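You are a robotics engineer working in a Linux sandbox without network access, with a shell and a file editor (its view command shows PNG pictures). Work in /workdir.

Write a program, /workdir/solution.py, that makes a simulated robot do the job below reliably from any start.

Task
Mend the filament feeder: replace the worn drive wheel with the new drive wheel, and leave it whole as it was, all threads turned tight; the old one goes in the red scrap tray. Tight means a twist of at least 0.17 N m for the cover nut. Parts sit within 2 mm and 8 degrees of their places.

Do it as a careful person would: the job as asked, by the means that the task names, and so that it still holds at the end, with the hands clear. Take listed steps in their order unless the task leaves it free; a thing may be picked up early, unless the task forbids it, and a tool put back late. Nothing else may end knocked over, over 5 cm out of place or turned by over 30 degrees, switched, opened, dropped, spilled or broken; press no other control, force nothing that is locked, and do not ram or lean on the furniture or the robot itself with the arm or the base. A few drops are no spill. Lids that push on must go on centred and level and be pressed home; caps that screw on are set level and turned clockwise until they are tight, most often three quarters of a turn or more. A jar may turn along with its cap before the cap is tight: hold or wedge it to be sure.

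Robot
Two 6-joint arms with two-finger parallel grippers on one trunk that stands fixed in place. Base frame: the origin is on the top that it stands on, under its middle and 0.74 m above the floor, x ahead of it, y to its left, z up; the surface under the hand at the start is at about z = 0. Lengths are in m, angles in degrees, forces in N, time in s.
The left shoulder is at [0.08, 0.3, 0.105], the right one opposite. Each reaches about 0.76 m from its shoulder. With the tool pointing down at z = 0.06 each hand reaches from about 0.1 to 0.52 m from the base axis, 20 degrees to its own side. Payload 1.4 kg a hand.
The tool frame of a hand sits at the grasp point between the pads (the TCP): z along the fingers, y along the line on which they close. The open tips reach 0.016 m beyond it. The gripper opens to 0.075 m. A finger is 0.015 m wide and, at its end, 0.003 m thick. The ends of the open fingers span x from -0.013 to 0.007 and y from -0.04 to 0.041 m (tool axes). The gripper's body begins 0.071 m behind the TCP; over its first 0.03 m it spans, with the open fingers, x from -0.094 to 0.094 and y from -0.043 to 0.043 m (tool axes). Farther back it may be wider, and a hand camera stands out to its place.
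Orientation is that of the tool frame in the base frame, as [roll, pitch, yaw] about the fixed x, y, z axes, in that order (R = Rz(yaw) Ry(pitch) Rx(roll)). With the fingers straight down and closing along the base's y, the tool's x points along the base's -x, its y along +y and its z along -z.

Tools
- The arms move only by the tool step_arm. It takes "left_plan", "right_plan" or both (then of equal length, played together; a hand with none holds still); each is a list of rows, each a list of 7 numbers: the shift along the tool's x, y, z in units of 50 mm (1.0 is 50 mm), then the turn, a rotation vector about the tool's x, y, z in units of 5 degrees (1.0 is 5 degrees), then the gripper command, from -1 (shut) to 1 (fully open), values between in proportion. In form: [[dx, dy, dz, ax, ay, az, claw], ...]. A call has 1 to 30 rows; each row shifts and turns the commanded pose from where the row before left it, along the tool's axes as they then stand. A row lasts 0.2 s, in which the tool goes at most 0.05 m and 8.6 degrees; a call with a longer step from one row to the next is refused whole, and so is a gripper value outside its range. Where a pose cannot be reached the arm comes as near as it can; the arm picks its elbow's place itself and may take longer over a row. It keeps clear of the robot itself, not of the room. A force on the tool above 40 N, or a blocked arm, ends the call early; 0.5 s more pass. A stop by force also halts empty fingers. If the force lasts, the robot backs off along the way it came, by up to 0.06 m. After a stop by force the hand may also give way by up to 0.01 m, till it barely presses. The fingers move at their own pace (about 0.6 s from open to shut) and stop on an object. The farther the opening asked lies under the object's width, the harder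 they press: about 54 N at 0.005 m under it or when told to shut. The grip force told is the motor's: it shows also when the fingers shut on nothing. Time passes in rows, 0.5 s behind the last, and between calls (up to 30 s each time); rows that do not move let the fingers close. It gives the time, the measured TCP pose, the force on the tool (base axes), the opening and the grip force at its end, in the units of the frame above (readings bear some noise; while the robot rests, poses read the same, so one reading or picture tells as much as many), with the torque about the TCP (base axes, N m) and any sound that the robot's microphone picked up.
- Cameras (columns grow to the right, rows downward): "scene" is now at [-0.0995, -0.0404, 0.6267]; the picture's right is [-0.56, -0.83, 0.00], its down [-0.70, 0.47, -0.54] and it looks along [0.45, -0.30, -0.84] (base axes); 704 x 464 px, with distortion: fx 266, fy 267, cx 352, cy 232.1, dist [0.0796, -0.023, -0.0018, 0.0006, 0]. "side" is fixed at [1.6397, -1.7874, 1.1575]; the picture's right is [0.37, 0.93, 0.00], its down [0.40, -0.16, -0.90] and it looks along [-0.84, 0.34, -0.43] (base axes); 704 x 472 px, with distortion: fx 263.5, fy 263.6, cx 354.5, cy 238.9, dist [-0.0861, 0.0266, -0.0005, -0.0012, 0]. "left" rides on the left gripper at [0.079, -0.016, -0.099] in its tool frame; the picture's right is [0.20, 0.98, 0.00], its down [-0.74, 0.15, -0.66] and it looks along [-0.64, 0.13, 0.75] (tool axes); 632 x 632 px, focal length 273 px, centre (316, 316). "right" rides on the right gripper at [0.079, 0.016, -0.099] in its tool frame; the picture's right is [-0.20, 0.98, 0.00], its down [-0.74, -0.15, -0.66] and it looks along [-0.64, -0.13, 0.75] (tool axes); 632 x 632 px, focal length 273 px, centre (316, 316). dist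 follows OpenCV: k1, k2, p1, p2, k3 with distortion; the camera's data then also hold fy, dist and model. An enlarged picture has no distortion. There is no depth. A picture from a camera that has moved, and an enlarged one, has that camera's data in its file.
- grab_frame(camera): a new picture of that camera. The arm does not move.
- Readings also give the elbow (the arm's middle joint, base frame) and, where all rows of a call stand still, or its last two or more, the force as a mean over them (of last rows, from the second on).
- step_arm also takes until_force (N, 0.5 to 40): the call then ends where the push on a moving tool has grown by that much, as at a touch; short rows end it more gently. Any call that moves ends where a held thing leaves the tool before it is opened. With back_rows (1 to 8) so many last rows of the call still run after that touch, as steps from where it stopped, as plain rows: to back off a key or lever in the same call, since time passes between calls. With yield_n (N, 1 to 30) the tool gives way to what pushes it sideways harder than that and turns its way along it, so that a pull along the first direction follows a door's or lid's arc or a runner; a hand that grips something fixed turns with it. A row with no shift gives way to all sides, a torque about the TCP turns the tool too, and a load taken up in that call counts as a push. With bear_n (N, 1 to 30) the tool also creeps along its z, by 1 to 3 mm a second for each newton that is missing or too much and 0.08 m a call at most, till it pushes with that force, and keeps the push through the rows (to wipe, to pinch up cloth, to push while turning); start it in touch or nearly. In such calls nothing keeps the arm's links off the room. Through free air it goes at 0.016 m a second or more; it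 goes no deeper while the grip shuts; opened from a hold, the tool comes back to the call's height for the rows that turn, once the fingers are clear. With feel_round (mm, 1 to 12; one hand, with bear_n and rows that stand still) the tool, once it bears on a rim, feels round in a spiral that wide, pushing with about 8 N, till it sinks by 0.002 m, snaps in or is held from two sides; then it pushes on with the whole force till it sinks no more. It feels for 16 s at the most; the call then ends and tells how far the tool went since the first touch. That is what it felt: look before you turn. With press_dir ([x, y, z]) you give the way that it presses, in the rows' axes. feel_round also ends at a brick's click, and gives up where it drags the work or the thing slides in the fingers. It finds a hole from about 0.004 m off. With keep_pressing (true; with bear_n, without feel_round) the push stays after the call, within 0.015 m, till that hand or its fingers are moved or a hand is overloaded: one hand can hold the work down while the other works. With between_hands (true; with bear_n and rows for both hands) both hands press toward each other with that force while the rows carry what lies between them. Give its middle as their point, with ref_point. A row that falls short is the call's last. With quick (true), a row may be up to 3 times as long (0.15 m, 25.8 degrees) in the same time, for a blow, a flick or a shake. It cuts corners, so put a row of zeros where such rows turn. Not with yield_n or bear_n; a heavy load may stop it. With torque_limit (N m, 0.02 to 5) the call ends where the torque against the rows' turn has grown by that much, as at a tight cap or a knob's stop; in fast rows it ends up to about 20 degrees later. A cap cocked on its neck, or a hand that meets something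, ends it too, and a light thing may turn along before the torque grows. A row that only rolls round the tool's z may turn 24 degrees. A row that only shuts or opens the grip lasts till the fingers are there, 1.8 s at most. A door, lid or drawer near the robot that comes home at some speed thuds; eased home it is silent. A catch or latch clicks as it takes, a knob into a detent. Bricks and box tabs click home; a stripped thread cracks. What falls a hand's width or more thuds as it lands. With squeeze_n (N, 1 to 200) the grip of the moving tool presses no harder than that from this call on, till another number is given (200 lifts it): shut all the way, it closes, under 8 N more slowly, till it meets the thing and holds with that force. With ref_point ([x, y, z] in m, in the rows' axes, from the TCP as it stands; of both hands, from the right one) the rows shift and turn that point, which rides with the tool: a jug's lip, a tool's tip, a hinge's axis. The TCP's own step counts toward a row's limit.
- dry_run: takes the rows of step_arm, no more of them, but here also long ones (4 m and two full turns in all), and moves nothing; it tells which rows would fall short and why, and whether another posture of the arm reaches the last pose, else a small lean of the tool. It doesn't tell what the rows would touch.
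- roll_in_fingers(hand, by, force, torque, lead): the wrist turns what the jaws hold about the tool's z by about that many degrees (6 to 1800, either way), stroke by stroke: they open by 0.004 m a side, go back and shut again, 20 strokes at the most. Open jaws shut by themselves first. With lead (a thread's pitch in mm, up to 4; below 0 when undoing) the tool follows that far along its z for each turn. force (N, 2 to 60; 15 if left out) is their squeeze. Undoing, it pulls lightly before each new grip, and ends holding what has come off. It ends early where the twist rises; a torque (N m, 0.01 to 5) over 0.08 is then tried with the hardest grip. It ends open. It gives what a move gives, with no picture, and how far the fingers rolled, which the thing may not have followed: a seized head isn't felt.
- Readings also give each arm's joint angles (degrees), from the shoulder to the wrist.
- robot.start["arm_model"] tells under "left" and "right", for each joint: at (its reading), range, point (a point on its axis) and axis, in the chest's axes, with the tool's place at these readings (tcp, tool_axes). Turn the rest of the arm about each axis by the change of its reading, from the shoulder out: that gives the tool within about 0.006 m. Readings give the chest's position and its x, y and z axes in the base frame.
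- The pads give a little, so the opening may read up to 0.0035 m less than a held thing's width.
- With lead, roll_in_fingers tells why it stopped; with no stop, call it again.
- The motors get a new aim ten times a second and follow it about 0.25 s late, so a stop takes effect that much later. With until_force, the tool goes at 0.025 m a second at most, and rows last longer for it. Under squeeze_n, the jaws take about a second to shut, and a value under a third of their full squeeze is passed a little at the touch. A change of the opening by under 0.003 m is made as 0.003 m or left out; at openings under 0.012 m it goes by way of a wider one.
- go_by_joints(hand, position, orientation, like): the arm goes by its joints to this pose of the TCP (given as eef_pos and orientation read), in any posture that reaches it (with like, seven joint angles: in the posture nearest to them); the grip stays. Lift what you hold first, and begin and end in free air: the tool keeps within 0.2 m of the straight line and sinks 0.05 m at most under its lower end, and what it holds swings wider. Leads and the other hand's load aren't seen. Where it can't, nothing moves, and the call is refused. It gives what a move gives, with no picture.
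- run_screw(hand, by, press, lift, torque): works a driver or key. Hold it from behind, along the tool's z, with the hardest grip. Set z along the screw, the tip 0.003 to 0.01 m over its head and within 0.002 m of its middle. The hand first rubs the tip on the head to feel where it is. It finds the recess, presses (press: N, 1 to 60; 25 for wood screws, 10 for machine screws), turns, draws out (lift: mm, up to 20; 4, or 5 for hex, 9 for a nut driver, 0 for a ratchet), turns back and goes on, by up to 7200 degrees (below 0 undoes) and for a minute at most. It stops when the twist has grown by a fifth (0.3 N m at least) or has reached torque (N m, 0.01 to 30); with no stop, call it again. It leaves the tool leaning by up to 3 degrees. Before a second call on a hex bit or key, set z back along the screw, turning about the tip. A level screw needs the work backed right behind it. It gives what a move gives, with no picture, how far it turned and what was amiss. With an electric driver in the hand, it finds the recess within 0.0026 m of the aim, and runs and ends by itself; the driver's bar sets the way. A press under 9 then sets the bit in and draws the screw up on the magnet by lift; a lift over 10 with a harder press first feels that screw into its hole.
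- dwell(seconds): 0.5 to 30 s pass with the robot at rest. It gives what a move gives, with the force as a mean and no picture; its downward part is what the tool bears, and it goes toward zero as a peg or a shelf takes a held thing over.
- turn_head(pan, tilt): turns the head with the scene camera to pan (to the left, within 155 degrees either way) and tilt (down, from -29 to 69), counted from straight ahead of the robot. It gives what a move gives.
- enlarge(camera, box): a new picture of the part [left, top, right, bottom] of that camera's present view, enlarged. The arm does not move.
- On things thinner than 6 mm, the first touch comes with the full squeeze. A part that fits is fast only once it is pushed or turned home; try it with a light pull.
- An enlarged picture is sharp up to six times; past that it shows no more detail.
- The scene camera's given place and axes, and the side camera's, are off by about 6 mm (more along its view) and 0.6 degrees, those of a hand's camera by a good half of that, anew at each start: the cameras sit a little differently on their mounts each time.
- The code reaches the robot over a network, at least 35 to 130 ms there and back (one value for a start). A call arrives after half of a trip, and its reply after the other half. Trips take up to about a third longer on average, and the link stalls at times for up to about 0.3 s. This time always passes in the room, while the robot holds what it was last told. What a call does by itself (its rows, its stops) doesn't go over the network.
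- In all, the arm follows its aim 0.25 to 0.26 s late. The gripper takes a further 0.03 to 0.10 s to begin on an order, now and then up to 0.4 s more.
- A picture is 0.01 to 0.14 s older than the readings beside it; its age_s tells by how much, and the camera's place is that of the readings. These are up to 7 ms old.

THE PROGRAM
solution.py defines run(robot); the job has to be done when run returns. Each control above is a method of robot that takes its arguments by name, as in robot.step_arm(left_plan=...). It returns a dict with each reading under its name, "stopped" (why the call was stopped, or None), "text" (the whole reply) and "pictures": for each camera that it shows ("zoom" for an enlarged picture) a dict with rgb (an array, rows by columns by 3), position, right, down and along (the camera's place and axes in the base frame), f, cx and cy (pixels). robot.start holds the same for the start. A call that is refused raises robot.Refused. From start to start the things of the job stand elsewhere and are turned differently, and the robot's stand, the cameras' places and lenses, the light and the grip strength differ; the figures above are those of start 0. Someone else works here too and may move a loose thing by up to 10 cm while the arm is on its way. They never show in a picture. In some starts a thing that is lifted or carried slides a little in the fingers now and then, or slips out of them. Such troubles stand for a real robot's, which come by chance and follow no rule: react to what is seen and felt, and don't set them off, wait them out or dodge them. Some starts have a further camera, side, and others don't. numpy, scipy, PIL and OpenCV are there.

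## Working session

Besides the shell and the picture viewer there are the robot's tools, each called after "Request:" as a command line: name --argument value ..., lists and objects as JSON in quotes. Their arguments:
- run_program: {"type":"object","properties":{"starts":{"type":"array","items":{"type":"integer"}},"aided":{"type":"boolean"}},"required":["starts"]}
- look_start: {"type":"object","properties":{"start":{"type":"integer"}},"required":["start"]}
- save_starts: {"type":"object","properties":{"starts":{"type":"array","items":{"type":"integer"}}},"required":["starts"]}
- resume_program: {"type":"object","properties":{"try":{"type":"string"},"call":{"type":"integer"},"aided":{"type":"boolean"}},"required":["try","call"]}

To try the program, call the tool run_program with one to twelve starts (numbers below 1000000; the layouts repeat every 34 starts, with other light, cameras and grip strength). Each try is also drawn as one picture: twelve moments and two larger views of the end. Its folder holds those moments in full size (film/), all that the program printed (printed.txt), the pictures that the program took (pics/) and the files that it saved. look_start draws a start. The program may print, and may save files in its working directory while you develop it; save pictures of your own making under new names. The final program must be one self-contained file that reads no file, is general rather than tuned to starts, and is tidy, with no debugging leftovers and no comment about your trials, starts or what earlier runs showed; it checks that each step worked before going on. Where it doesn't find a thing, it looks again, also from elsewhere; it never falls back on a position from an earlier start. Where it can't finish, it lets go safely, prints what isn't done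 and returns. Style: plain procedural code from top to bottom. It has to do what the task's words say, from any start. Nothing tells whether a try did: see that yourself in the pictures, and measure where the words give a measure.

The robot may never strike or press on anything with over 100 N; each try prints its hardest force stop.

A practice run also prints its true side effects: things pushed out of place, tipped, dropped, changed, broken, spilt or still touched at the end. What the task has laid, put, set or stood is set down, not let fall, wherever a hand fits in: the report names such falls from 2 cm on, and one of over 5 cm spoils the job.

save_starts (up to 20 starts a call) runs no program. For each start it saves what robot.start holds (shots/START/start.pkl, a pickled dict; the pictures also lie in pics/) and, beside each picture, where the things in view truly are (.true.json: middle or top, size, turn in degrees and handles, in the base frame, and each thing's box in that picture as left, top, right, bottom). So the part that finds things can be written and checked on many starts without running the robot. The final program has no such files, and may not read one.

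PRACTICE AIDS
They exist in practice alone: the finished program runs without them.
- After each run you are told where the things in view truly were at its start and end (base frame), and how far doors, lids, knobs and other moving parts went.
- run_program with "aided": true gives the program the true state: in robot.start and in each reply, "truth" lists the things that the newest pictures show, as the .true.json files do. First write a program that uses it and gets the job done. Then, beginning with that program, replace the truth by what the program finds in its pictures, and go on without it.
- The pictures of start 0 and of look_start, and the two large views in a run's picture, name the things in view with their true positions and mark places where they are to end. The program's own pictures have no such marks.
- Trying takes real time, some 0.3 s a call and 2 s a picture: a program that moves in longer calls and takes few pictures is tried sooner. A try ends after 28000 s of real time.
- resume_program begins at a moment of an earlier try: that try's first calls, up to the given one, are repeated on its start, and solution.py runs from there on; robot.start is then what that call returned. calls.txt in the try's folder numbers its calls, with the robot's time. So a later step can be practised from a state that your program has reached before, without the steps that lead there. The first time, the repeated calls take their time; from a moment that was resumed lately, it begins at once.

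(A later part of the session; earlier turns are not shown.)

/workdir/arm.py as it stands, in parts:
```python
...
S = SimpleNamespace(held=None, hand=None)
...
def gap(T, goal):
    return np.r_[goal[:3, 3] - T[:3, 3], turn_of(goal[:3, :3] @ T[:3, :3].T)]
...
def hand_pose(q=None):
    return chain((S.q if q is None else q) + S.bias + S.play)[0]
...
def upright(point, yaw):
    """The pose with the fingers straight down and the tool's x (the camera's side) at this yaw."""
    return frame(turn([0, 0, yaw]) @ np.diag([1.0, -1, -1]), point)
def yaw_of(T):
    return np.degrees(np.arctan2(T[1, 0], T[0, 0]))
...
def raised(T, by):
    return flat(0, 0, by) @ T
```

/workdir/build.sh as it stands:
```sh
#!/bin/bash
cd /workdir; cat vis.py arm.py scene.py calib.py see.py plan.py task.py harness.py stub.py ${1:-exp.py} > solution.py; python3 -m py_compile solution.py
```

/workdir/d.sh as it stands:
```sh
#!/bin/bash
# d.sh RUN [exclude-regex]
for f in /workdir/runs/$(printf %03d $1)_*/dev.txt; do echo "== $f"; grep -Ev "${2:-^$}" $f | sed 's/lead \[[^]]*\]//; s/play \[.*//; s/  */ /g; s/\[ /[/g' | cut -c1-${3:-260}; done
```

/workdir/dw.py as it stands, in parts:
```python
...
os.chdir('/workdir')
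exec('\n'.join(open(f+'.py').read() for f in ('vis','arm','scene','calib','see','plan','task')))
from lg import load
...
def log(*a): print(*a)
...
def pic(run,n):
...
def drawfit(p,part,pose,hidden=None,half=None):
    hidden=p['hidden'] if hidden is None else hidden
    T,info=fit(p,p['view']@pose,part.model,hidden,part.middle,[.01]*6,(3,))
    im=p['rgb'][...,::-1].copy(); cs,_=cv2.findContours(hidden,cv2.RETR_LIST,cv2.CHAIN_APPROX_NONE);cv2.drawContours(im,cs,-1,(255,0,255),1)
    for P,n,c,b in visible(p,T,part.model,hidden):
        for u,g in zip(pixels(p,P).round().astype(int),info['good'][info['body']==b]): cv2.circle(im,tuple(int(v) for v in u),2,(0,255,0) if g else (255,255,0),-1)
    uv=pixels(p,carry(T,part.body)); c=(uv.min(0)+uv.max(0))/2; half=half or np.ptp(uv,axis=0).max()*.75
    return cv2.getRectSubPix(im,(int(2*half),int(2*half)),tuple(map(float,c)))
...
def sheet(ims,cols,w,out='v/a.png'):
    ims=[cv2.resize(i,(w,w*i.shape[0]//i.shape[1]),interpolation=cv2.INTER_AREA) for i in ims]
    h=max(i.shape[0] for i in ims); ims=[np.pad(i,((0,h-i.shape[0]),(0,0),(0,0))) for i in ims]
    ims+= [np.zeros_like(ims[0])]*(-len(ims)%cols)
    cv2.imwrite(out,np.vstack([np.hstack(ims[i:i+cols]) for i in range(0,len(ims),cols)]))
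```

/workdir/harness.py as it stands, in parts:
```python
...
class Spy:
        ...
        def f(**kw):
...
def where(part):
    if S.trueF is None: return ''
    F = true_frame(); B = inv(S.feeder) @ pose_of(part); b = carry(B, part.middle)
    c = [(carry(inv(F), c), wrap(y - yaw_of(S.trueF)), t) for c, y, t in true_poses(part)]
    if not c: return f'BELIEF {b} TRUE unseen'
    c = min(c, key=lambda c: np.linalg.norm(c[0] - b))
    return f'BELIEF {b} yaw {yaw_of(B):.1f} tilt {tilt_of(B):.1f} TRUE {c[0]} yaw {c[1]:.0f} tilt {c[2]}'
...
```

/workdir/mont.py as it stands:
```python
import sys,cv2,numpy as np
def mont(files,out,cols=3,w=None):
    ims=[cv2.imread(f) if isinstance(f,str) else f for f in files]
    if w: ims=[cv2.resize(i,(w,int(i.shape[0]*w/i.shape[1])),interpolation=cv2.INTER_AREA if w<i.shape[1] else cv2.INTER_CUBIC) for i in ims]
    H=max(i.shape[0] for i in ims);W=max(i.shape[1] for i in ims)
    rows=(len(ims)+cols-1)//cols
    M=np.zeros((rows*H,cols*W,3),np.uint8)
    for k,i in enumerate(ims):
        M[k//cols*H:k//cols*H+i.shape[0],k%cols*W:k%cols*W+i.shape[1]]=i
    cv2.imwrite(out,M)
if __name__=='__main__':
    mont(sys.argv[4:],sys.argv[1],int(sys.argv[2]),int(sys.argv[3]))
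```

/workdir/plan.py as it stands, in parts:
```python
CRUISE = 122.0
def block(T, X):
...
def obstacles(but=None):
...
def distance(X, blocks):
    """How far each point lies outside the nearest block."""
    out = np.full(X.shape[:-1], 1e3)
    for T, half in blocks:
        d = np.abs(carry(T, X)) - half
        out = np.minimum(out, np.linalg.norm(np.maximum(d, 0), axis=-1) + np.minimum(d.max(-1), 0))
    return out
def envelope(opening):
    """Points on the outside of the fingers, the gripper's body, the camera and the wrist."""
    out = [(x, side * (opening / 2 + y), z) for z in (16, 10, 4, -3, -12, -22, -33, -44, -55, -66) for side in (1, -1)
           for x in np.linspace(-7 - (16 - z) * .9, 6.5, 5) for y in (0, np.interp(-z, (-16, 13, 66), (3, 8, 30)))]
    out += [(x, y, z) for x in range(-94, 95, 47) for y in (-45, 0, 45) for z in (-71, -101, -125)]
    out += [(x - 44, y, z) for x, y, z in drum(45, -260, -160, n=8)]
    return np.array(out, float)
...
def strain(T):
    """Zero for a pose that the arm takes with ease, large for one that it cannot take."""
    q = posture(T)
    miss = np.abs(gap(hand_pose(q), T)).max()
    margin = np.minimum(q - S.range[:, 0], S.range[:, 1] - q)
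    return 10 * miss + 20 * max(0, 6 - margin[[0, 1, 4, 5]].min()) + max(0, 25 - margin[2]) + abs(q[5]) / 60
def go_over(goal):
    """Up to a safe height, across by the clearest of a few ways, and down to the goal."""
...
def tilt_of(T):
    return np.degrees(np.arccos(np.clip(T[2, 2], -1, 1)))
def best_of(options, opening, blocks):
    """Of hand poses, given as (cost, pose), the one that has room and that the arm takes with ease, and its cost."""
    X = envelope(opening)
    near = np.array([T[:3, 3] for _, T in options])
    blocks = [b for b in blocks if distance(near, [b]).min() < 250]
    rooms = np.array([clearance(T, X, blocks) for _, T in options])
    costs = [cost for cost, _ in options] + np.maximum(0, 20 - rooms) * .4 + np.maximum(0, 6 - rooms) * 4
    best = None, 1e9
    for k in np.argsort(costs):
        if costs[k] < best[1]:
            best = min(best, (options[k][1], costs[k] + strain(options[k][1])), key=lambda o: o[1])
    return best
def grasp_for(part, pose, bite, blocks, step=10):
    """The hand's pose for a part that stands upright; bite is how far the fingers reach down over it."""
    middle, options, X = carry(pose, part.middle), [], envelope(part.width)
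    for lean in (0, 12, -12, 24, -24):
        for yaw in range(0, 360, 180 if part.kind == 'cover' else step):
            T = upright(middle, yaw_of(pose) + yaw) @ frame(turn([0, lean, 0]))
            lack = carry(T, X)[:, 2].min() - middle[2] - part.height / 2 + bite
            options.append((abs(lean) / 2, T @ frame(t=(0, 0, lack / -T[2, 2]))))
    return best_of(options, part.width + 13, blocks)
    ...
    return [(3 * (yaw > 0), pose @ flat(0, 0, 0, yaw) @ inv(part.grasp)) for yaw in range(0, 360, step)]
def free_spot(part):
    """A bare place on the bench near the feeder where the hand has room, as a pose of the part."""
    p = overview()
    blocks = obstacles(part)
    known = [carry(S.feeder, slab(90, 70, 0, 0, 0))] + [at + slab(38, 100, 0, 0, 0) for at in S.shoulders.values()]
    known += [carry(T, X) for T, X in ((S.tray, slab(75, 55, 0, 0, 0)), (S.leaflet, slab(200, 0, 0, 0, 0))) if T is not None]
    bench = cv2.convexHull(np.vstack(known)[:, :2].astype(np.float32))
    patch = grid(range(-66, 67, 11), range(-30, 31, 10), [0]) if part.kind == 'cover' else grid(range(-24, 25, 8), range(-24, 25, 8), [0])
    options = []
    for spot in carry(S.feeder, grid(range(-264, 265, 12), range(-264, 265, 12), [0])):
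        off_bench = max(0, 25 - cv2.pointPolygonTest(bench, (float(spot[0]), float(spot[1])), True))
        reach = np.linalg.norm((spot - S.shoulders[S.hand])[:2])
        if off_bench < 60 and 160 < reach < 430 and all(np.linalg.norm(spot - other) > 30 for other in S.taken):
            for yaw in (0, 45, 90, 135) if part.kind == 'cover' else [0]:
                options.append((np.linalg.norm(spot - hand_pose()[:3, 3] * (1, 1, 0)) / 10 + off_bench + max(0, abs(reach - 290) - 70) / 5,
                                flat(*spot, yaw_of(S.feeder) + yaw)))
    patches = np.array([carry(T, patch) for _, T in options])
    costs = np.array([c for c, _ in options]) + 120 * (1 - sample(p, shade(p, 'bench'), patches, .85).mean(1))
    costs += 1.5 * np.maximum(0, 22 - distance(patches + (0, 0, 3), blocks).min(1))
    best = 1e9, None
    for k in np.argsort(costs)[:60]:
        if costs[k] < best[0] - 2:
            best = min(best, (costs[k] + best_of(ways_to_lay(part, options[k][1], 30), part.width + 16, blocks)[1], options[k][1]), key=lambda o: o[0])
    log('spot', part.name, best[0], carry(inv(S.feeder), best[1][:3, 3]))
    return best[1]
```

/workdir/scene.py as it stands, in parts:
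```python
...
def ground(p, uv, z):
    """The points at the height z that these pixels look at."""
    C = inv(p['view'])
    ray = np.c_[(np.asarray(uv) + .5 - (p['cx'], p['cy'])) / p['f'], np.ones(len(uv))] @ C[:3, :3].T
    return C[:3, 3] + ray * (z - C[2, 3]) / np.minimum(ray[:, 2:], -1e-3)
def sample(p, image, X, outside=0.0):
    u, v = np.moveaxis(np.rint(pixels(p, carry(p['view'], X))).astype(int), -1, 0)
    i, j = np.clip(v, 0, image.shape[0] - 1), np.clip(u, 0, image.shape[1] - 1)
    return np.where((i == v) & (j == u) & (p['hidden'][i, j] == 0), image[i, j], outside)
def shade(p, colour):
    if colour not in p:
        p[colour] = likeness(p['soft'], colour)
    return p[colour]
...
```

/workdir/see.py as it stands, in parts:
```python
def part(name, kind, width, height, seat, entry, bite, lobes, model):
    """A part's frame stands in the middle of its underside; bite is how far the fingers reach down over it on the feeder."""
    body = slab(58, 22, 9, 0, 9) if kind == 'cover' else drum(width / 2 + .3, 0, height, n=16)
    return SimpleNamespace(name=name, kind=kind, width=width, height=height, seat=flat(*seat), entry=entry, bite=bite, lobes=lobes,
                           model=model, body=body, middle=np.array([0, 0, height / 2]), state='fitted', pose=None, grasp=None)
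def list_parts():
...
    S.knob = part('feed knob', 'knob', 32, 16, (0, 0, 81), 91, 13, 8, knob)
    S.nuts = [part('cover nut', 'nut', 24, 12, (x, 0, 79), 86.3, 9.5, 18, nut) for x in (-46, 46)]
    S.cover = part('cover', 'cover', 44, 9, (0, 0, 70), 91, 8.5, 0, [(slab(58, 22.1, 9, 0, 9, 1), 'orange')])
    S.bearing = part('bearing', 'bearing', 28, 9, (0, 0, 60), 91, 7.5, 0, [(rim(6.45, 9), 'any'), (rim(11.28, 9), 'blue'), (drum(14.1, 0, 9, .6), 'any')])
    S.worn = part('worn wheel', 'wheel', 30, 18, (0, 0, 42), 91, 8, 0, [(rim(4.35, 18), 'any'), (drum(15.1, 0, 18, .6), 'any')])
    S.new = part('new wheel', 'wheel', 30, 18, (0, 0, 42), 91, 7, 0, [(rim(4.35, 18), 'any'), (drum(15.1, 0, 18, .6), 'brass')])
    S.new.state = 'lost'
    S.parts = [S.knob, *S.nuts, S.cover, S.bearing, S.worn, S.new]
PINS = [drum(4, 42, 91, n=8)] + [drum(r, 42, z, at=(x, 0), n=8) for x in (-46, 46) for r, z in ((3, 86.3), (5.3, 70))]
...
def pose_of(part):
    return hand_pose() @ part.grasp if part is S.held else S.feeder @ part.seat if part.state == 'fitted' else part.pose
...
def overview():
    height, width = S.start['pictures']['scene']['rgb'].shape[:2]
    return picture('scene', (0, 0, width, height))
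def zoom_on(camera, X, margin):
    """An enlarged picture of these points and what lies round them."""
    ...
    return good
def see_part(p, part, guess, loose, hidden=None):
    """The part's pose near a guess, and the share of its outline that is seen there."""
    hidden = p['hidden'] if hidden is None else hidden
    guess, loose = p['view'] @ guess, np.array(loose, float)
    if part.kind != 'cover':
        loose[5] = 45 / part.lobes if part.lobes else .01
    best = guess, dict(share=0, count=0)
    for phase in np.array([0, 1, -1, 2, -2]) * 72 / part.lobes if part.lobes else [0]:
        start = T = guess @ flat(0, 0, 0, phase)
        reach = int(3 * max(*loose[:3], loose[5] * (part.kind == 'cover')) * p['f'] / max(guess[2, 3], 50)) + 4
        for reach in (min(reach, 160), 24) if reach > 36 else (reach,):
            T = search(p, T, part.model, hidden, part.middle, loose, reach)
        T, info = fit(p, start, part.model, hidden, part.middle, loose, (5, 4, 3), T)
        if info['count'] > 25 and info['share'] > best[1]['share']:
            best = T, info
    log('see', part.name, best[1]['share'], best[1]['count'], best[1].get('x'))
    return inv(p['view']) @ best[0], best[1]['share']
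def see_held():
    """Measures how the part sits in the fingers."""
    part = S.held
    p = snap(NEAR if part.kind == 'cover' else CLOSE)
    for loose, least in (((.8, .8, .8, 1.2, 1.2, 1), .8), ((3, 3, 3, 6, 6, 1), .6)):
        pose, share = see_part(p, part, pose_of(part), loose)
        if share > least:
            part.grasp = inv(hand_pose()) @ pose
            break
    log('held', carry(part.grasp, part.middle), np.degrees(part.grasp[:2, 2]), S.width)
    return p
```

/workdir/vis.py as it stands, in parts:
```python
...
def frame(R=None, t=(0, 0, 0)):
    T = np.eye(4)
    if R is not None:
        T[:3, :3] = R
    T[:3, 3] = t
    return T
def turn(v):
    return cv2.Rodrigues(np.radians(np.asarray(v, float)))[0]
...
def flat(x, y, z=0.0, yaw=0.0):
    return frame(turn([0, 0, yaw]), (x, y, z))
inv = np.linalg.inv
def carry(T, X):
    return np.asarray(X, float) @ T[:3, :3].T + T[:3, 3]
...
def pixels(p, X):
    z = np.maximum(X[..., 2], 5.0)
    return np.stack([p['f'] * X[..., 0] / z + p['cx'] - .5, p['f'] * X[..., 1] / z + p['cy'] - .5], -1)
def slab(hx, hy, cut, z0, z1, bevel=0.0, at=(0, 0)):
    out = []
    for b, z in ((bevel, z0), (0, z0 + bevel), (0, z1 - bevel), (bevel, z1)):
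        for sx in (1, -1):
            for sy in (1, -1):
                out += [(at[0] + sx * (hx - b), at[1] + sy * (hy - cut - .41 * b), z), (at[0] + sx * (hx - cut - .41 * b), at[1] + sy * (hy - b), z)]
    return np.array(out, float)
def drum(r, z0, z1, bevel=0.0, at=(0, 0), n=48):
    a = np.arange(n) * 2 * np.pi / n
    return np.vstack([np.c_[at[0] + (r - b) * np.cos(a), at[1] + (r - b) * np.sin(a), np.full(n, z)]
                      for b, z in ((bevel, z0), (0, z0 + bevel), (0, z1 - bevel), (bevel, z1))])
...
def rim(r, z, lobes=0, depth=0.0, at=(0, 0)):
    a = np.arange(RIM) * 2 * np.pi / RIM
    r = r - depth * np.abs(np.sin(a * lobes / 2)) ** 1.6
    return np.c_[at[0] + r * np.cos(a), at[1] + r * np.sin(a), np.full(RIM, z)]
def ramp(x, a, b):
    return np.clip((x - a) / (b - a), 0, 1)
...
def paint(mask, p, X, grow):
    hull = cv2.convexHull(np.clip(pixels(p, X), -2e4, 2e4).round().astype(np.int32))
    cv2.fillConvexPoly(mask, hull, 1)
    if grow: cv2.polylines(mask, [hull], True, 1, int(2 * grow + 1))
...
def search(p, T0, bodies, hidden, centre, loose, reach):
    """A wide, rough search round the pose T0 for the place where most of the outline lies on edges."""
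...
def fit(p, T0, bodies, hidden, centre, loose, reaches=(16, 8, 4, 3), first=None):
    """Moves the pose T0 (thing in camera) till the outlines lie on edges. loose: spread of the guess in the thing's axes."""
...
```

View /workdir/v/a.png

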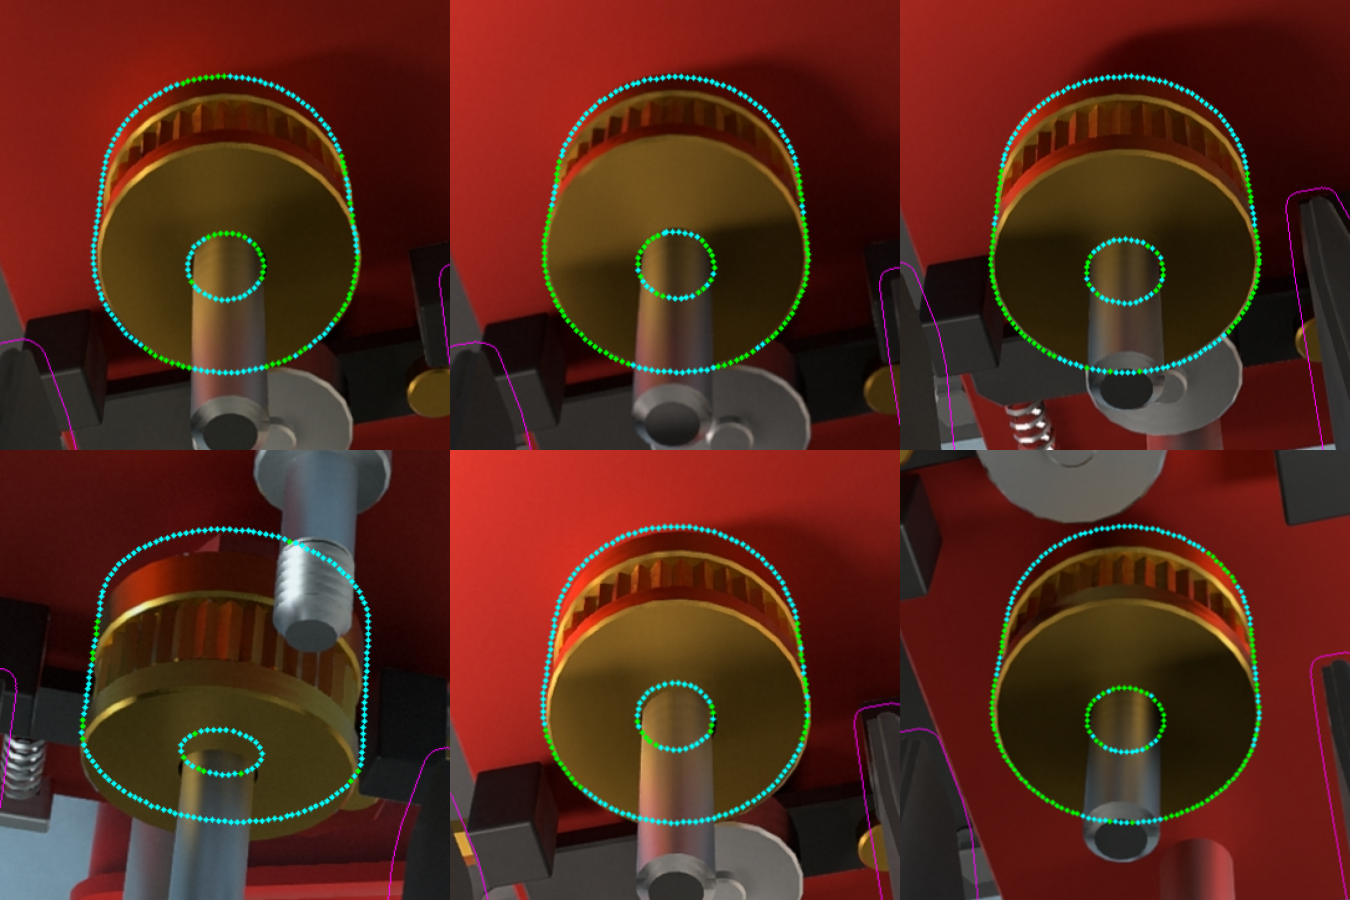

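```bash
cd /workdir && python3 - <<'E'
s=open('see.py').read()
s=s.replace("[(rim(4.35, 18), 'any'), (drum(15.1, 0, 18, .6), 'any')]","wheel").replace("[(rim(4.35, 18), 'any'), (drum(15.1, 0, 18, .6), 'brass')]","wheel")
s=s.replace("    S.knob = part(","    wheel = [(rim(4.35, 18), 'any'), (rim(15.05, 17.6), 'any'), (drum(15, 3, 18), None), (rim(15.05, .4), 'any')]\n    S.knob = part(")
open('see.py','w').write(s)
E
cat > t9.py <<'E'
exec(open('dw.py').read())
ims=[]
for run,n,z in (('25.0',325,0),('25.1',323,0),('25.2',307,10),('25.4',328,0),('25.8',320,10)):
    p=pic(run,n); part=S.new; out=[]
    for level in np.arange(42,64,3):
        hidden = p['hidden'].copy()
        for X in PINS:
            through = part.kind == 'cover' or abs(X[:, 0].mean() - part.seat[0, 3]) < 1
            if X[:, 2].max() > level + part.height or not through:
                paint(hidden, p, carry(p['view'] @ S.feeder, np.maximum(X, (-99, -99, through * (level + part.height)))), 4)
        _l=log; log=lambda *a:None
        pose, share = see_part(p, part, S.feeder @ raised(part.seat, level - part.seat[2, 3]), (.4, .4, 1.2, 1, 1, .5), hidden); log=_l
        out.append((round(share,2),round(pose[2,3]-S.feeder[2,3],1),pose,hidden))
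    print(run,z,[(float(a),float(b)) for a,b,_,_ in out]); b=max(out,key=lambda o:o[0]); ims.append(drawfit(p,part,b[2],b[3]))
import re
for run in ('25.2','25.25','25.0'):
  txt=open('runs/025_start%s/dev.txt'%run[3:]).read()
  ns=[int(n) for n in re.findall(r'\[(\d+)\] see (?:new|worn) wheel.*\n\[\d+\] held',txt)]
  for n in ns[:3]+ns[8:9]:
    p=pic(run,n); part=S.held
    pose,sh=see_part(p,part,pose_of(part),(3,3,3,6,6,1)); ims.append(drawfit(p,part,pose))
sheet(ims,6,280)
E
python3 t9.py;  ./d.sh 25 | sed -n '/start25/,$p' | sed -n '/^.320/,/^.370/p' | grep -E "feeder|closed|aimed" | cut -c1-250 | head -20
```

```text
25.0 0 [(0.93, 42.2), (0.93, 42.4), (0.4, 46.5), (0.36, 48.3), (0.31, 50.5), (0.35, 58.4), (0.35, 59.4), (0.29, 61.5)]
[328] closed new wheel tip [-163.5 54.94 11.31] lean [-7.19 22.08] yaw -74.3 w 29.4 F [-0.3 -0.3 0.5] M [0.04 0.01 0.02] j6 -98
[333] feeder 0.93 204 [0.2 -0.37 0.07 0.23 -0.2 -0.08] 
[342] feeder 0.93 201 [0.26 -0.39 -0.13 0.16 -0.03 -0. ] 
[351] feeder 0.93 200 [-0.11 0.16 0.4 0.2 0.03 -0.14] 
[360] aimed tip [1.44 -0.58 104.65] lean [-23.19 -1.44] yaw -1.0 w 29.2 F [0.3 0.2 0.4] M [-0.03 0.01 0.04] j6 -70 BELIEF [-0.05 -0.5 105.06] yaw 29.9 tilt 1.3 TRUE [0.98 0.17 104. ] yaw -151 tilt 1
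[367] feeder 0.86 227 [0.88 -0.74 -0.08 0.28 0.08 0.09] 
[320] aimed tip [1.19 0.35 100. ] lean [0.37 -0.31] yaw 0.1 w 29.2 F [-0.4 -0.5 -0.9] M [-0.03 -0.01 0.01] j6 48 BELIEF [-0.4 0.23 103.23] yaw 129.9 tilt 0.1 TRUE [0. -0. 103.] yaw -52 tilt 0
[327] feeder 0.8 259 [1.16 -0.37 0.48 -0.19 0.52 0.22] 
[377] closed new wheel tip [1.43 -3.02 46.84] lean [-0.18 0.07] yaw 166.0 w 29.2 F [-8.2 -2.2 16.3] M [0.28 -0.2 0.01] j6 -104
[383] feeder 0.87 298 [-0.9 -1.19 0.05 -0.45 -0.51 -0.04] 
[392] feeder 0.78 251 [0.35 2.04 -0.19 -0.11 1.38 -0.2 ] 
[399] feeder 0.79 250 [0.4 0.86 0.67 -0.38 1.08 -0.09] 
[403] aimed tip [2.45 -1.4 104.79] lean [-6.36 -0.47] yaw -1.4 w 29.2 F [-1.3 -0.8 -2. ] M [0.02 -0.02 0.04] j6 53 BELIEF [0.3 -0.05 103.05] yaw -50.6 tilt 0.1 TRUE [6.96 -1.23 107. ] yaw 132 tilt 8
[408] feeder 0.78 244 [1.24 0.35 0.41 -0.47 0.86 0.15] 
[416] feeder 0.79 249 [1.41 0.08 0.95 -0.57 0.85 0.04] 
[418] feeder 0.97 302 [-1.23 0.04 0.27 -0.07 -0.95 0.21] 
[425] aimed tip [2.1 -1.06 104.76] lean [-7.46 -0.31] yaw -1.2 w 29.2 F [-0.4 0.2 -1.2] M [-0.01 -0.02 -0.01] j6 52 BELIEF [0.03 0.21 103.29] yaw -50.4 tilt 0.2 TRUE [6.96 -1.23 108. ] yaw 133 tilt 8
[439] feeder 0.94 300 [-0.11 -0.69 -0.33 0.19 -0.42 -0.03] 
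[443] feeder 0.98 319 [0.01 0.49 -0.13 0.23 -0.22 0. ] 
[445] feeder 0.99 328 [-0.73 0.15 -0.34 0.16 -0.15 -0.15] Traceback (most recent call last):
  File "/workdir/t9.py", line 4, in <module>
    p=pic(run,n); part=S.new; out=[]
  File "<string>", line 20, in pic
  File "<string>", line 440, in list_parts
TypeError: 'types.SimpleNamespace' object is not callable
```

View /workdir/v/a.png

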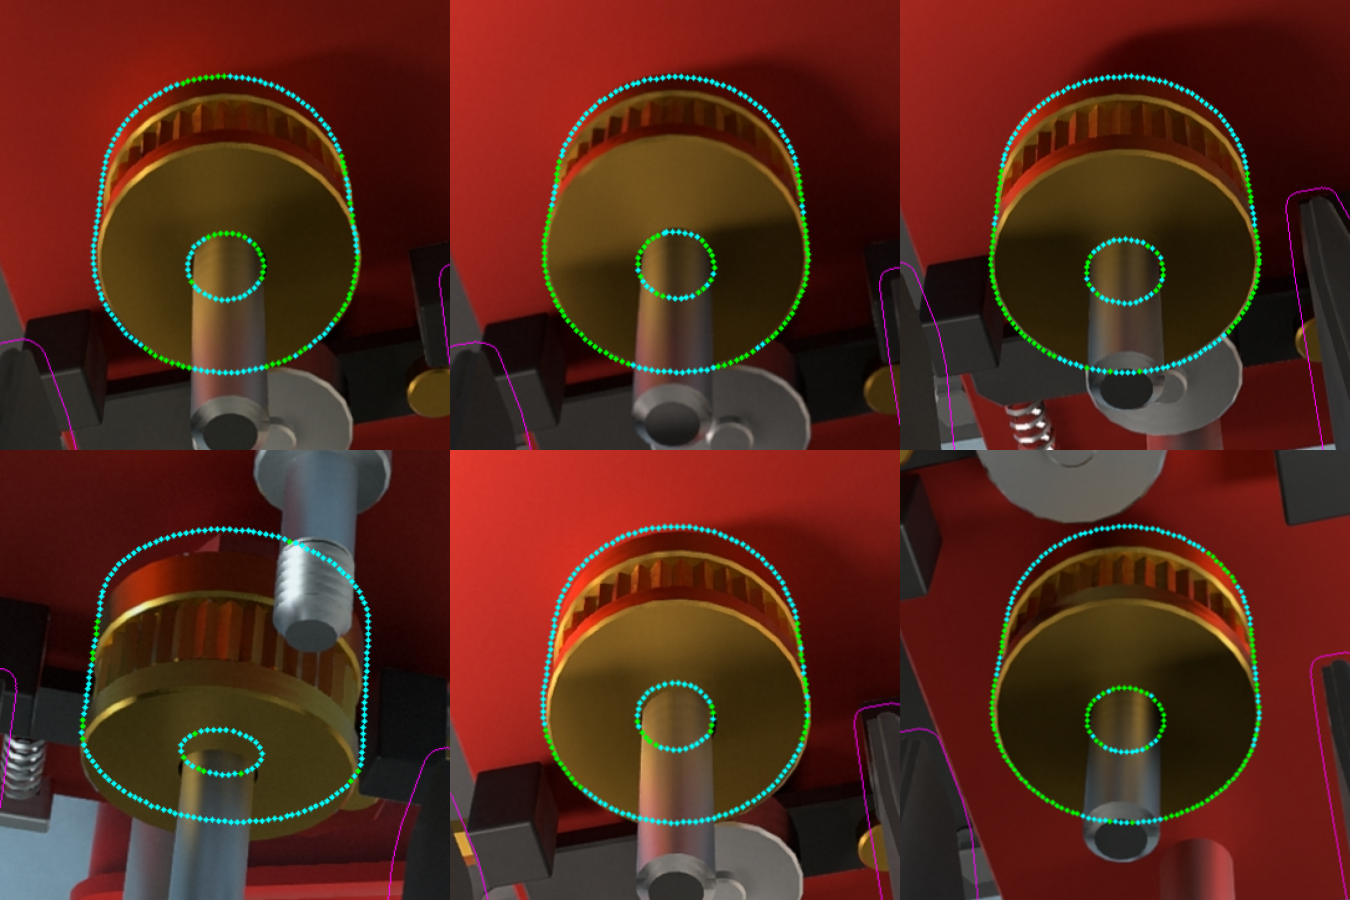

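```bash
cd /workdir && sed -i "s/^def part(/def make_part(/; s/= part('/= make_part('/; s/\[part('/[make_part('/" see.py && python3 t9.py
```

```text
25.0 0 [(0.93, 42.2), (0.93, 42.4), (0.4, 46.5), (0.36, 48.3), (0.31, 50.5), (0.35, 58.4), (0.35, 59.4), (0.29, 61.5)]
25.1 0 [(0.89, 42.3), (0.91, 42.5), (0.9, 42.7), (0.35, 47.8), (0.32, 56.6), (0.32, 57.6), (0.33, 58.8), (0.32, 59.8)]
25.2 10 [(0.41, 40.3), (0.89, 50.2), (0.95, 50.8), (0.89, 52.0), (0.91, 52.1), (0.9, 52.2), (0.37, 57.6), (0.3, 59.4)]
25.4 0 [(0.95, 42.6), (0.95, 42.8), (0.93, 43.0), (0.39, 49.6), (0.34, 51.3), (0.37, 59.6), (0.37, 60.5), (0.35, 61.4)]
25.8 10 [(0.42, 40.8), (0.85, 50.7), (0.87, 51.1), (0.92, 51.5), (0.88, 52.7), (0.88, 52.8), (0.34, 58.0), (0.26, 60.0)]
see worn wheel 0.9097744360902256 121 [ 1.01 -0.16  0.13 -0.12 -0.15 -0.  ]
see new wheel 0.9925925925925926 134 [-0.09 -0.05  0.28  0.07 -0.4   0.  ]
see new wheel 0.9037037037037037 122 [ 0.09  0.08 -0.13 -2.12  1.31  0.  ]
see new wheel 0.9926470588235294 135 [ 1.91 -5.92  3.85  7.19  3.11  0.  ]
see worn wheel 0.9333333333333333 126 [-2.22  0.    0.32  0.12 -0.02 -0.  ]
see new wheel 0.9375 120 [-0.62  0.48  0.26 -0.04  0.6  -0.  ]
see new wheel 0.984251968503937 125 [-0.22 -0.02 -0.09 -0.27  0.24  0.  ]
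see new wheel 1.0 137 [-5.34  2.1   4.04 -5.5  -6.97  0.  ]
see worn wheel 0.8897058823529411 121 [-1.48 -0.12  0.11  0.5  -2.39 -0.  ]
see new wheel 0.9202898550724637 127 [ 0.53  1.8   0.17  0.51  0.21 -0.  ]
see new wheel 1.0 139 [ 0.21  0.29 -0.59 -0.47  0.09 -0.  ]
see new wheel 0.6496350364963503 89 [-3.99 -3.86 -3.47 -4.44  5.68 -0.  ]
```

View /workdir/v/a.png

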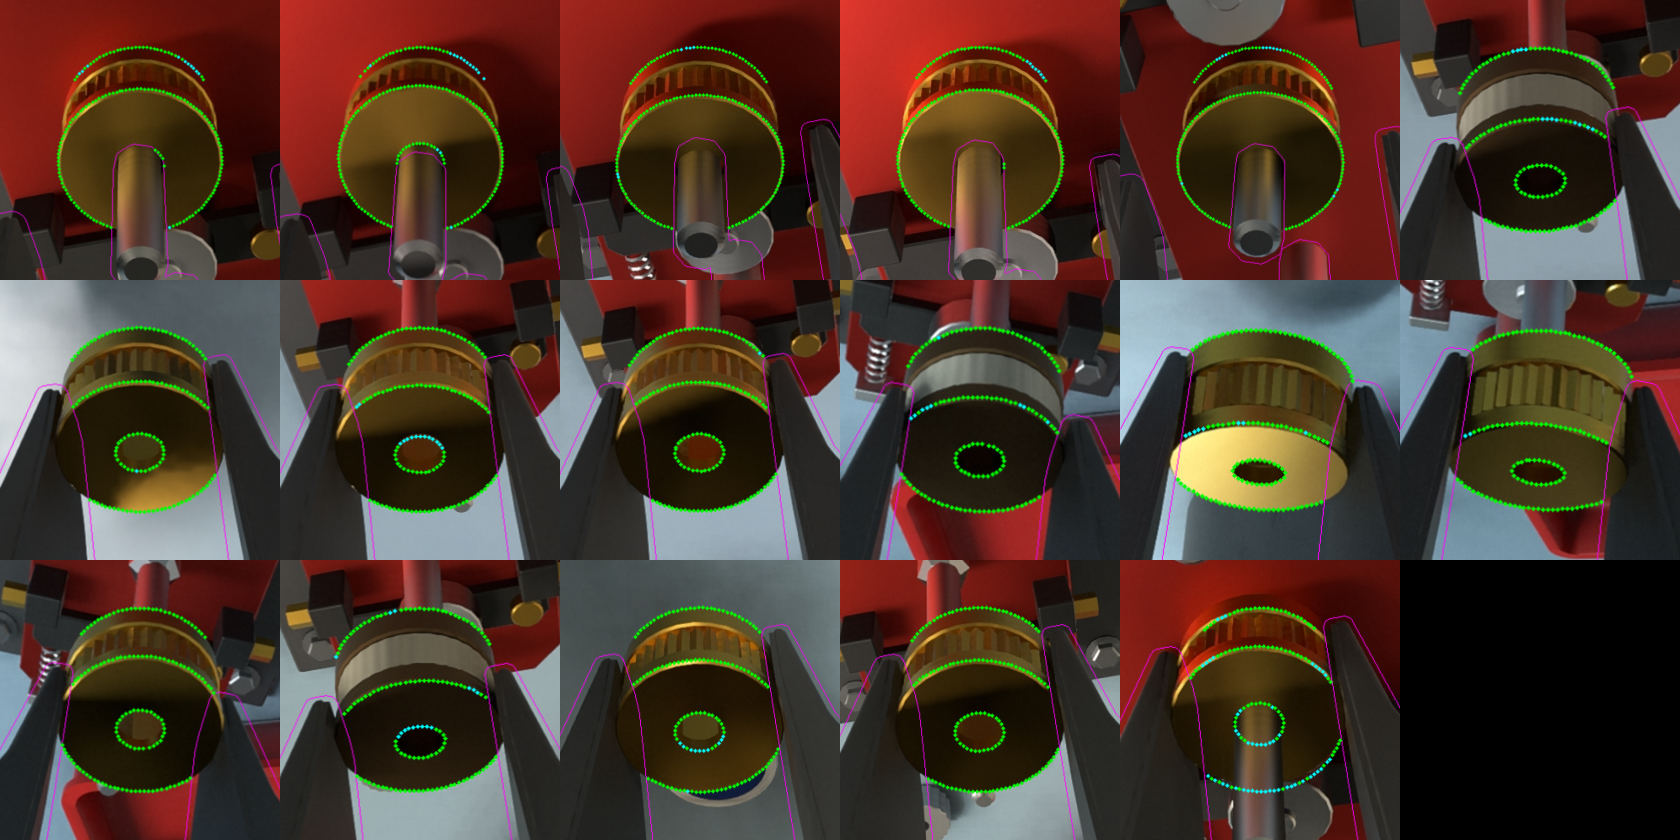

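```bash
cd /workdir
python3 - <<'E'
s=open('plan.py').read()
a=s.index('def grasp_for('); b=s.index('def free_spot')
s=s[:a]+'''def grasp_for(part, pose, bite):
    """The hand's pose for taking a part, as near along its axis as there is room for; the fingers reach down over it by bite."""
    middle, axis, X = carry(pose, part.middle), pose[:3, 2], envelope(part.width)
    floor = carry(pose, part.body)[:, 2].min() + part.height - bite
    across = pose[:3, 1] if part.kind == 'cover' else np.cross(axis, (0, 0, 1))
    if part.kind == 'cover' or 8 < tilt_of(pose) < 172:
        closings = [side * across / np.linalg.norm(across) for side in (1, -1)]
    else:
        closings = [turn([0, 0, yaw_of(pose) + yaw])[:, 1] for yaw in range(0, 360, 10)]
    options = []
    for y, lean in itertools.product(closings, np.linspace(-LEAN, LEAN, 7)):
        x = np.cross((0, 0, 1), y) / np.hypot(*y[:2])
        T = frame(np.c_[x, y, np.cross(x, y)] @ turn([0, lean, 0]), middle)
        skew = 180 - tilt_of(inv(T) @ pose)
        skew = skew if part.under else min(skew, 180 - skew)
        back = (carry(T, X)[:, 2].min() - floor) / -T[2, 2]
        T = T @ frame(t=(0, 0, min(back, -12 if skew > 40 else bite - part.height / 2 - 16)))
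        home = 0 if skew > 14 or part.kind not in ('knob', 'cover') else min(strain(S.feeder @ part.seat @ inv(pose) @ T), 4)
        options.append((skew / 2 + home + 200 * (skew > 150), T))
    return best_of(options, part.width + 13, obstacles(part))[0]
def skew_of(part):
    """How far the held part's axis is turned from the tool's, about the line on which the fingers close."""
    return np.degrees(np.arctan2(part.grasp[0, 2], -part.grasp[2, 2]))
def ways_to_lay(part, pose, step=10):
    """Hand poses that bring the held part to this pose or to one that looks the same, as upright as the hand's lean allows."""
    step = 180 if part.kind == 'cover' else 45 if part.kind == 'knob' else step
    middle, skew = carry(part.grasp, part.middle), skew_of(part)
    grasp = frame(turn([0, skew - np.clip(skew, -LEAN, LEAN), 0]), middle) @ frame(t=-middle) @ part.grasp
    lift = -carry(inv(grasp) @ part.grasp, part.body)[:, 2].min()
    return [(3 * (yaw > 0), pose @ flat(0, 0, lift, yaw) @ inv(grasp)) for yaw in range(0, 360, step)]
def look_at(point, earlier=()):
    """Takes the hand's camera to where it sees this point, well away from its earlier places; gives its new place."""
    point, blocks, options = np.asarray(point, float), obstacles(), []
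    for yaw, back in itertools.product(range(0, 360, 20), (50, 100, 160)):
        T = upright((*point[:2], CRUISE + 6), yaw) @ frame(t=(back, 0, 0))
        eye = (T @ inv(S.mount))[:3, 3]
        sight = distance(np.linspace(point + (0, 0, 14), eye, 16)[1:], blocks).min()
        way = gap(hand_pose(), T)
        known = sum(max(0, 200 - np.linalg.norm(eye - other)) for other in earlier)
        options.append((np.linalg.norm(way) / 50 + back / 25 + max(0, 12 - sight) + known / 6, T))
    go_over(best_of(options, S.width, blocks)[0])
    return (hand_pose() @ inv(S.mount))[:3, 3]
'''+s[b:]
s=s.replace("CRUISE = 122.0","CRUISE, LEAN = 122.0, 36.0")
s=s.replace("    p = overview()\n    blocks = obstacles(part)","    p = zoom_on('scene', S.feeder[None, :3, 3], 230)\n    bare = shade(p, 'bench') * ramp(edge_fields(p).max(0), .6, .3)\n    blocks = obstacles(part)")
s=s.replace("sample(p, shade(p, 'bench'), patches, .85)","sample(p, bare, patches, .85)")
s=s.replace(" and all(np.linalg.norm(spot - other) > 30 for other in S.taken)","")
s=s.replace("""    blocks = [b for b in blocks if distance(near, [b]).min() < 250]
""","""    blocks = [b for b in blocks if distance(near, [b]).min() < 250]
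""")
open('plan.py','w').write(s)

s=open('see.py').read()
a=s.index('def make_part('); b=s.index('PINS = ')
s=s[:a]+'''def make_part(name, kind, width, height, seat, entry, bite, colour, model, lobes=0, under=None):
    """A part's frame stands in the middle of its underside. It goes onto its pin at the height entry, and on the feeder the
    fingers reach down over it by bite. model is its outline from above, under that from below where the two differ."""
    body = slab(58, 22, 9, 0, 9) if kind == 'cover' else drum(width / 2 + .3, 0, height, n=16)
    return SimpleNamespace(name=name, kind=kind, width=width, height=height, seat=flat(*seat), entry=entry, bite=bite, colour=colour,
                           model=model, lobes=lobes, under=under, body=body, middle=np.array([0, 0, height / 2]),
                           over=frame(turn([0, 180, 0]), (0, 0, height)), state='fitted', pose=None, grasp=None, rise=0.0)
def list_parts():
    nut = [(rim(3.35, 12), 'any'), (rim(12.08, 11.7, 18, .6), 'any'), (drum(12, 3, 12), None), (rim(12.18, .3, 18, .6), 'any')]
    knob = [(drum(13, 2, 15), None), (rim(17, 15, 8, 1.8), 'blue'), (drum(17, 6, 15), None), (rim(17, .6, 8, 1.8), 'blue')]
    wheel = [(rim(4.35, 18), 'any'), (rim(15.05, 17.6), 'any'), (drum(15, 3, 18), None), (rim(15.05, .4), 'any')]
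    bearing = [(rim(6.45, 9), 'any'), (rim(11.28, 9), 'blue'), (drum(14.1, 0, 9, .6), 'any')]
    socket = [(drum(6.4, 18, 18, n=6), 'any')] + wheel[1:]
    S.knob = make_part('feed knob', 'knob', 32, 16, (0, 0, 81), 91, 13, 'blue', knob, 8, [(rim(4.3, 16), 'any')] + knob)
    S.nuts = [make_part('cover nut', 'nut', 24, 12, (x, 0, 79), 86.3, 9.5, 'any', nut, 18) for x in (-46, 46)]
    S.cover = make_part('cover', 'cover', 44, 9, (0, 0, 70), 91, 8.5, 'orange', [(slab(58, 22.1, 9, 0, 9, 1), 'orange')])
    S.bearing = make_part('bearing', 'bearing', 28, 9, (0, 0, 60), 91, 7.5, 'blue', bearing)
    S.worn = make_part('worn wheel', 'wheel', 30, 18, (0, 0, 42), 91, 8, 'any', wheel, 0, socket)
    S.new = make_part('new wheel', 'wheel', 30, 18, (0, 0, 42), 91, 7, 'brass', wheel, 0, socket)
    S.new.state = 'lost'
    S.parts = [S.knob, *S.nuts, S.cover, S.bearing, S.worn, S.new]
'''+s[b:]
a=s.index('def see_part('); b=s.index('def see_held')
s=s[:a]+'''def see_part(p, part, guess, loose, hidden=None):
    """The part's pose near a guess, and the share of its outline that is seen there."""
    hidden = p['hidden'] if hidden is None else hidden
    guess, loose = p['view'] @ guess, np.array(loose, float)
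    from_below = guess[:3, 2] @ carry(guess, part.middle) > 0
    over, model = (part.over, part.under or part.model) if from_below else (np.eye(4), part.model)
    lobes = 6 if from_below and part.kind == 'wheel' else part.lobes
    if part.kind != 'cover':
        loose[5] = 45 / lobes if lobes else .01
    best = guess @ over, dict(share=0, count=0)
    for phase in np.array([0, 1, -1, 2, -2]) * 72 / lobes if lobes else [0]:
        start = T = guess @ over @ flat(0, 0, 0, phase)
        reach = int(3 * max(*loose[:3], loose[5] * (part.kind == 'cover')) * p['f'] / max(guess[2, 3], 50)) + 4
        for reach in (min(reach, 160), 24) if reach > 36 else (reach,):
            T = search(p, T, model, hidden, part.middle, loose, reach)
        T, info = fit(p, start, model, hidden, part.middle, loose, (5, 4, 3), T)
        if info['count'] > 25 and info['share'] > best[1]['share']:
            best = T, info
    log('see', part.name, best[1]['share'], best[1]['count'], best[1].get('x'))
    return inv(p['view']) @ best[0] @ over, best[1]['share']
'''+s[b:]
open('see.py','w').write(s)
E
cat > find.py <<'E'
def edge_fields(p):
    """For each of eight directions, how surely an edge runs that way near each pixel."""
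    light = np.linalg.norm(p['soft'], axis=2, keepdims=True) + 40
    gx, gy = (cv2.Sobel(p['soft'], cv2.CV_32F, *order) / (4 * light) for order in ((1, 0), (0, 1)))
    rise = [np.linalg.norm(gx * np.cos(a) + gy * np.sin(a), axis=2) for a in np.arange(8) * np.pi / 8]
    level = [np.maximum(rise[k - 4] - 1.2 * rise[k] - .01, 0).astype(np.float32) for k in range(8)]
    return np.array([cv2.GaussianBlur(cv2.dilate(x / (x + .05), np.ones((4, 4))), (0, 0), .8) for x in level])
def likely_poses(p, part):
    """Poses of the part, standing or on its side, whose rims lie on edges in the picture; the best come first."""
    fields, eye = edge_fields(p), inv(p['view'])[:3, 3]
    fields[:, p['hidden'] > 0] = .25
    colour = cv2.blur(shade(p, part.colour).astype(np.float32) * (p['hidden'] == 0), (25, 25))
    busy = cv2.blur(fields.max(0) * (p['hidden'] == 0), (61, 61)) + (part.kind == 'cover')
    uv = np.argwhere(((colour > .12) & (busy > .08))[::3, ::3])[:, ::-1] * 3
    if part.kind == 'cover':
        turns = [turn([0, 0, yaw]) for yaw in range(0, 180, 3)]
        ring = np.array([(x, y, 0) for x in range(-42, 43, 14) for y in (-22, 22)] + [(x, y, 0) for x in (-58, 58) for y in (-9, -3, 3, 9)], float)
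        along = np.where(np.abs(ring[:, :1]) > 50, (0, 1, 0), (1, 0, 0))
    else:
        turns = [np.eye(3)] + [turn([0, 0, yaw]) @ turn([0, 90, 0]) for yaw in range(0, 180, 15)]
        ring = drum(part.width / 2, 0, 0, n=20)[:20]
        along = np.cross((0, 0, .05), ring)
    others = np.array([carry(pose_of(q), q.middle) for q in S.parts if q is not part and q.state != 'lost' and q is not S.cover])
    found = []
    for R, floor in itertools.product(turns, (2, 44, 62, 80)):
        spots = ground(p, uv, floor - ((part.body - part.middle) @ R.T)[:, 2].min())
        keep = (np.linalg.norm(spots - eye, axis=1) < 480) & (np.linalg.norm(spots[:, None] - others, axis=2).min(1) > 14)
        spots = spots[keep & ((floor < 10) | (np.abs(carry(inv(S.feeder), spots)[:, :2]) < (62, 36)).all(1))]
        facing = np.sign((eye - spots) @ R[:, 2])[:, None, None] * R[:, 2] * part.height / 2
        X = spots[:, None] + ring @ R.T
        X = np.concatenate([X + facing, np.where(((eye - spots) @ R @ ring.T > 0)[..., None], X - facing, X + facing)], 1)
        a, b = pixels(p, carry(p['view'], X)), pixels(p, carry(p['view'], X + np.vstack([along, along]) @ R.T))
        way = np.rint(np.arctan2((b - a)[..., 1], (b - a)[..., 0]) * 8 / np.pi).astype(int) % 8
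        u, v = np.moveaxis(np.clip(np.rint(a).astype(int), 0, np.array(colour.shape[::-1]) - 1), -1, 0)
        score = fields[way, v, u].mean(1)
        found += [(score[k], frame(R, spots[k]) @ frame(t=-part.middle)) for k in np.argsort(-score)[:40]]
    out = []
    for score, pose in sorted(found, key=lambda f: -f[0]):
        at = pixels(p, carry(p['view'] @ pose, part.middle))
        if all(np.linalg.norm(at - other) > 14 or abs(pose[2, 2] - T[2, 2]) > .5 for _, T, other in out):
            out.append((score, pose, at))
    return [(score, pose) for score, pose, _ in out[:4]]
E
sed -i 's/see.py plan.py/see.py find.py plan.py/' build.sh; sed -i "s/'see','plan'/'see','find','plan'/" dw.py
cat > t9.py <<'E'
exec(open('dw.py').read())
import time
ims=[]
for run in ('25.0','25.1','25.2','25.4','25.8','25.25'):
  for n in (7,11,15):
    p=pic(run,n); t=time.time(); c=likely_poses(p,S.new); print(run,n,p['rgb'].shape,round(time.time()-t,1),[(round(float(s),2),T[:3,3].round().tolist(),round(tilt_of(T))) for s,T in c[:3]])
E
python3 t9.py
```

```text
25.0 7 (632, 632, 3) 0.2 [(0.84, [266.0, -87.0, 2.0], 0), (0.63, [259.0, -94.0, 17.0], 90), (0.47, [467.0, 25.0, 17.0], 90)]
25.0 11 (632, 632, 3) 0.2 [(0.77, [267.0, -90.0, 2.0], 0), (0.72, [636.0, -119.0, 2.0], 0), (0.67, [273.0, -100.0, 17.0], 90)]
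25.0 15 (632, 632, 3) 0.2 [(0.78, [370.0, -234.0, 17.0], 90), (0.68, [353.0, -206.0, 59.0], 90), (0.67, [376.0, -219.0, 17.0], 90)]
25.1 7 (632, 632, 3) 0.1 [(0.8, [414.0, -447.0, 2.0], 0), (0.7, [418.0, -450.0, 17.0], 90), (0.54, [420.0, -469.0, 17.0], 90)]
25.1 11 (632, 632, 3) 0.1 [(0.66, [654.0, -118.0, 2.0], 0), (0.6, [667.0, -110.0, 17.0], 90), (0.58, [671.0, -122.0, 2.0], 0)]
25.1 15 (632, 632, 3) 0.2 [(0.78, [435.0, -449.0, 2.0], 0), (0.74, [435.0, -449.0, 17.0], 90), (0.65, [393.0, -246.0, 17.0], 90)]
25.2 7 (632, 632, 3) 0.2 [(0.81, [290.0, -224.0, 2.0], 0), (0.68, [398.0, 56.0, 17.0], 90), (0.67, [421.0, 69.0, 2.0], 0)]
25.2 11 (632, 632, 3) 0.1 [(0.68, [374.0, 62.0, 17.0], 90), (0.64, [389.0, 82.0, 2.0], 0), (0.64, [375.0, 58.0, 2.0], 0)]
25.2 15 (632, 632, 3) 0.1 [(0.73, [392.0, 27.0, 17.0], 90), (0.67, [393.0, 13.0, 17.0], 90), (0.67, [320.0, -68.0, 17.0], 90)]
25.4 7 (632, 632, 3) 0.2 [(0.8, [412.0, -131.0, 2.0], 0), (0.68, [401.0, -140.0, 17.0], 90), (0.55, [373.0, -165.0, 95.0], 90)]
25.4 11 (632, 632, 3) 0.2 [(0.65, [412.0, -132.0, 2.0], 0), (0.63, [422.0, -149.0, 17.0], 90), (0.63, [630.0, 30.0, 17.0], 90)]
25.4 15 (632, 632, 3) 0.2 [(0.86, [410.0, -134.0, 2.0], 0), (0.71, [394.0, -142.0, 17.0], 90), (0.7, [420.0, -216.0, 17.0], 90)]
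25.8 7 (632, 632, 3) 0.1 [(0.61, [267.0, -143.0, 17.0], 90), (0.59, [269.0, -160.0, 17.0], 90), (0.53, [192.0, -186.0, 17.0], 90)]
25.8 11 (632, 632, 3) 0.2 [(0.76, [177.0, -187.0, 2.0], 0), (0.71, [321.0, -163.0, 59.0], 90), (0.69, [324.0, -171.0, 59.0], 90)]
25.8 15 (632, 632, 3) 0.1 [(0.8, [180.0, -187.0, 2.0], 0), (0.64, [190.0, -189.0, 17.0], 90), (0.56, [172.0, -190.0, 17.0], 90)]
25.25 7 (632, 632, 3) 0.2 [(0.84, [96.0, 66.0, 2.0], 0), (0.72, [99.0, 62.0, 17.0], 90), (0.65, [161.0, 215.0, 17.0], 90)]
25.25 11 (632, 632, 3) 0.1 [(0.61, [147.0, 186.0, 95.0], 90), (0.41, [138.0, 197.0, 62.0], 0), (0.24, [145.0, 203.0, 2.0], 0)]
25.25 15 (632, 632, 3) 0.2 [(0.81, [98.0, 64.0, 2.0], 0), (0.78, [216.0, 193.0, 77.0], 90), (0.76, [96.0, 62.0, 17.0], 90)]
```

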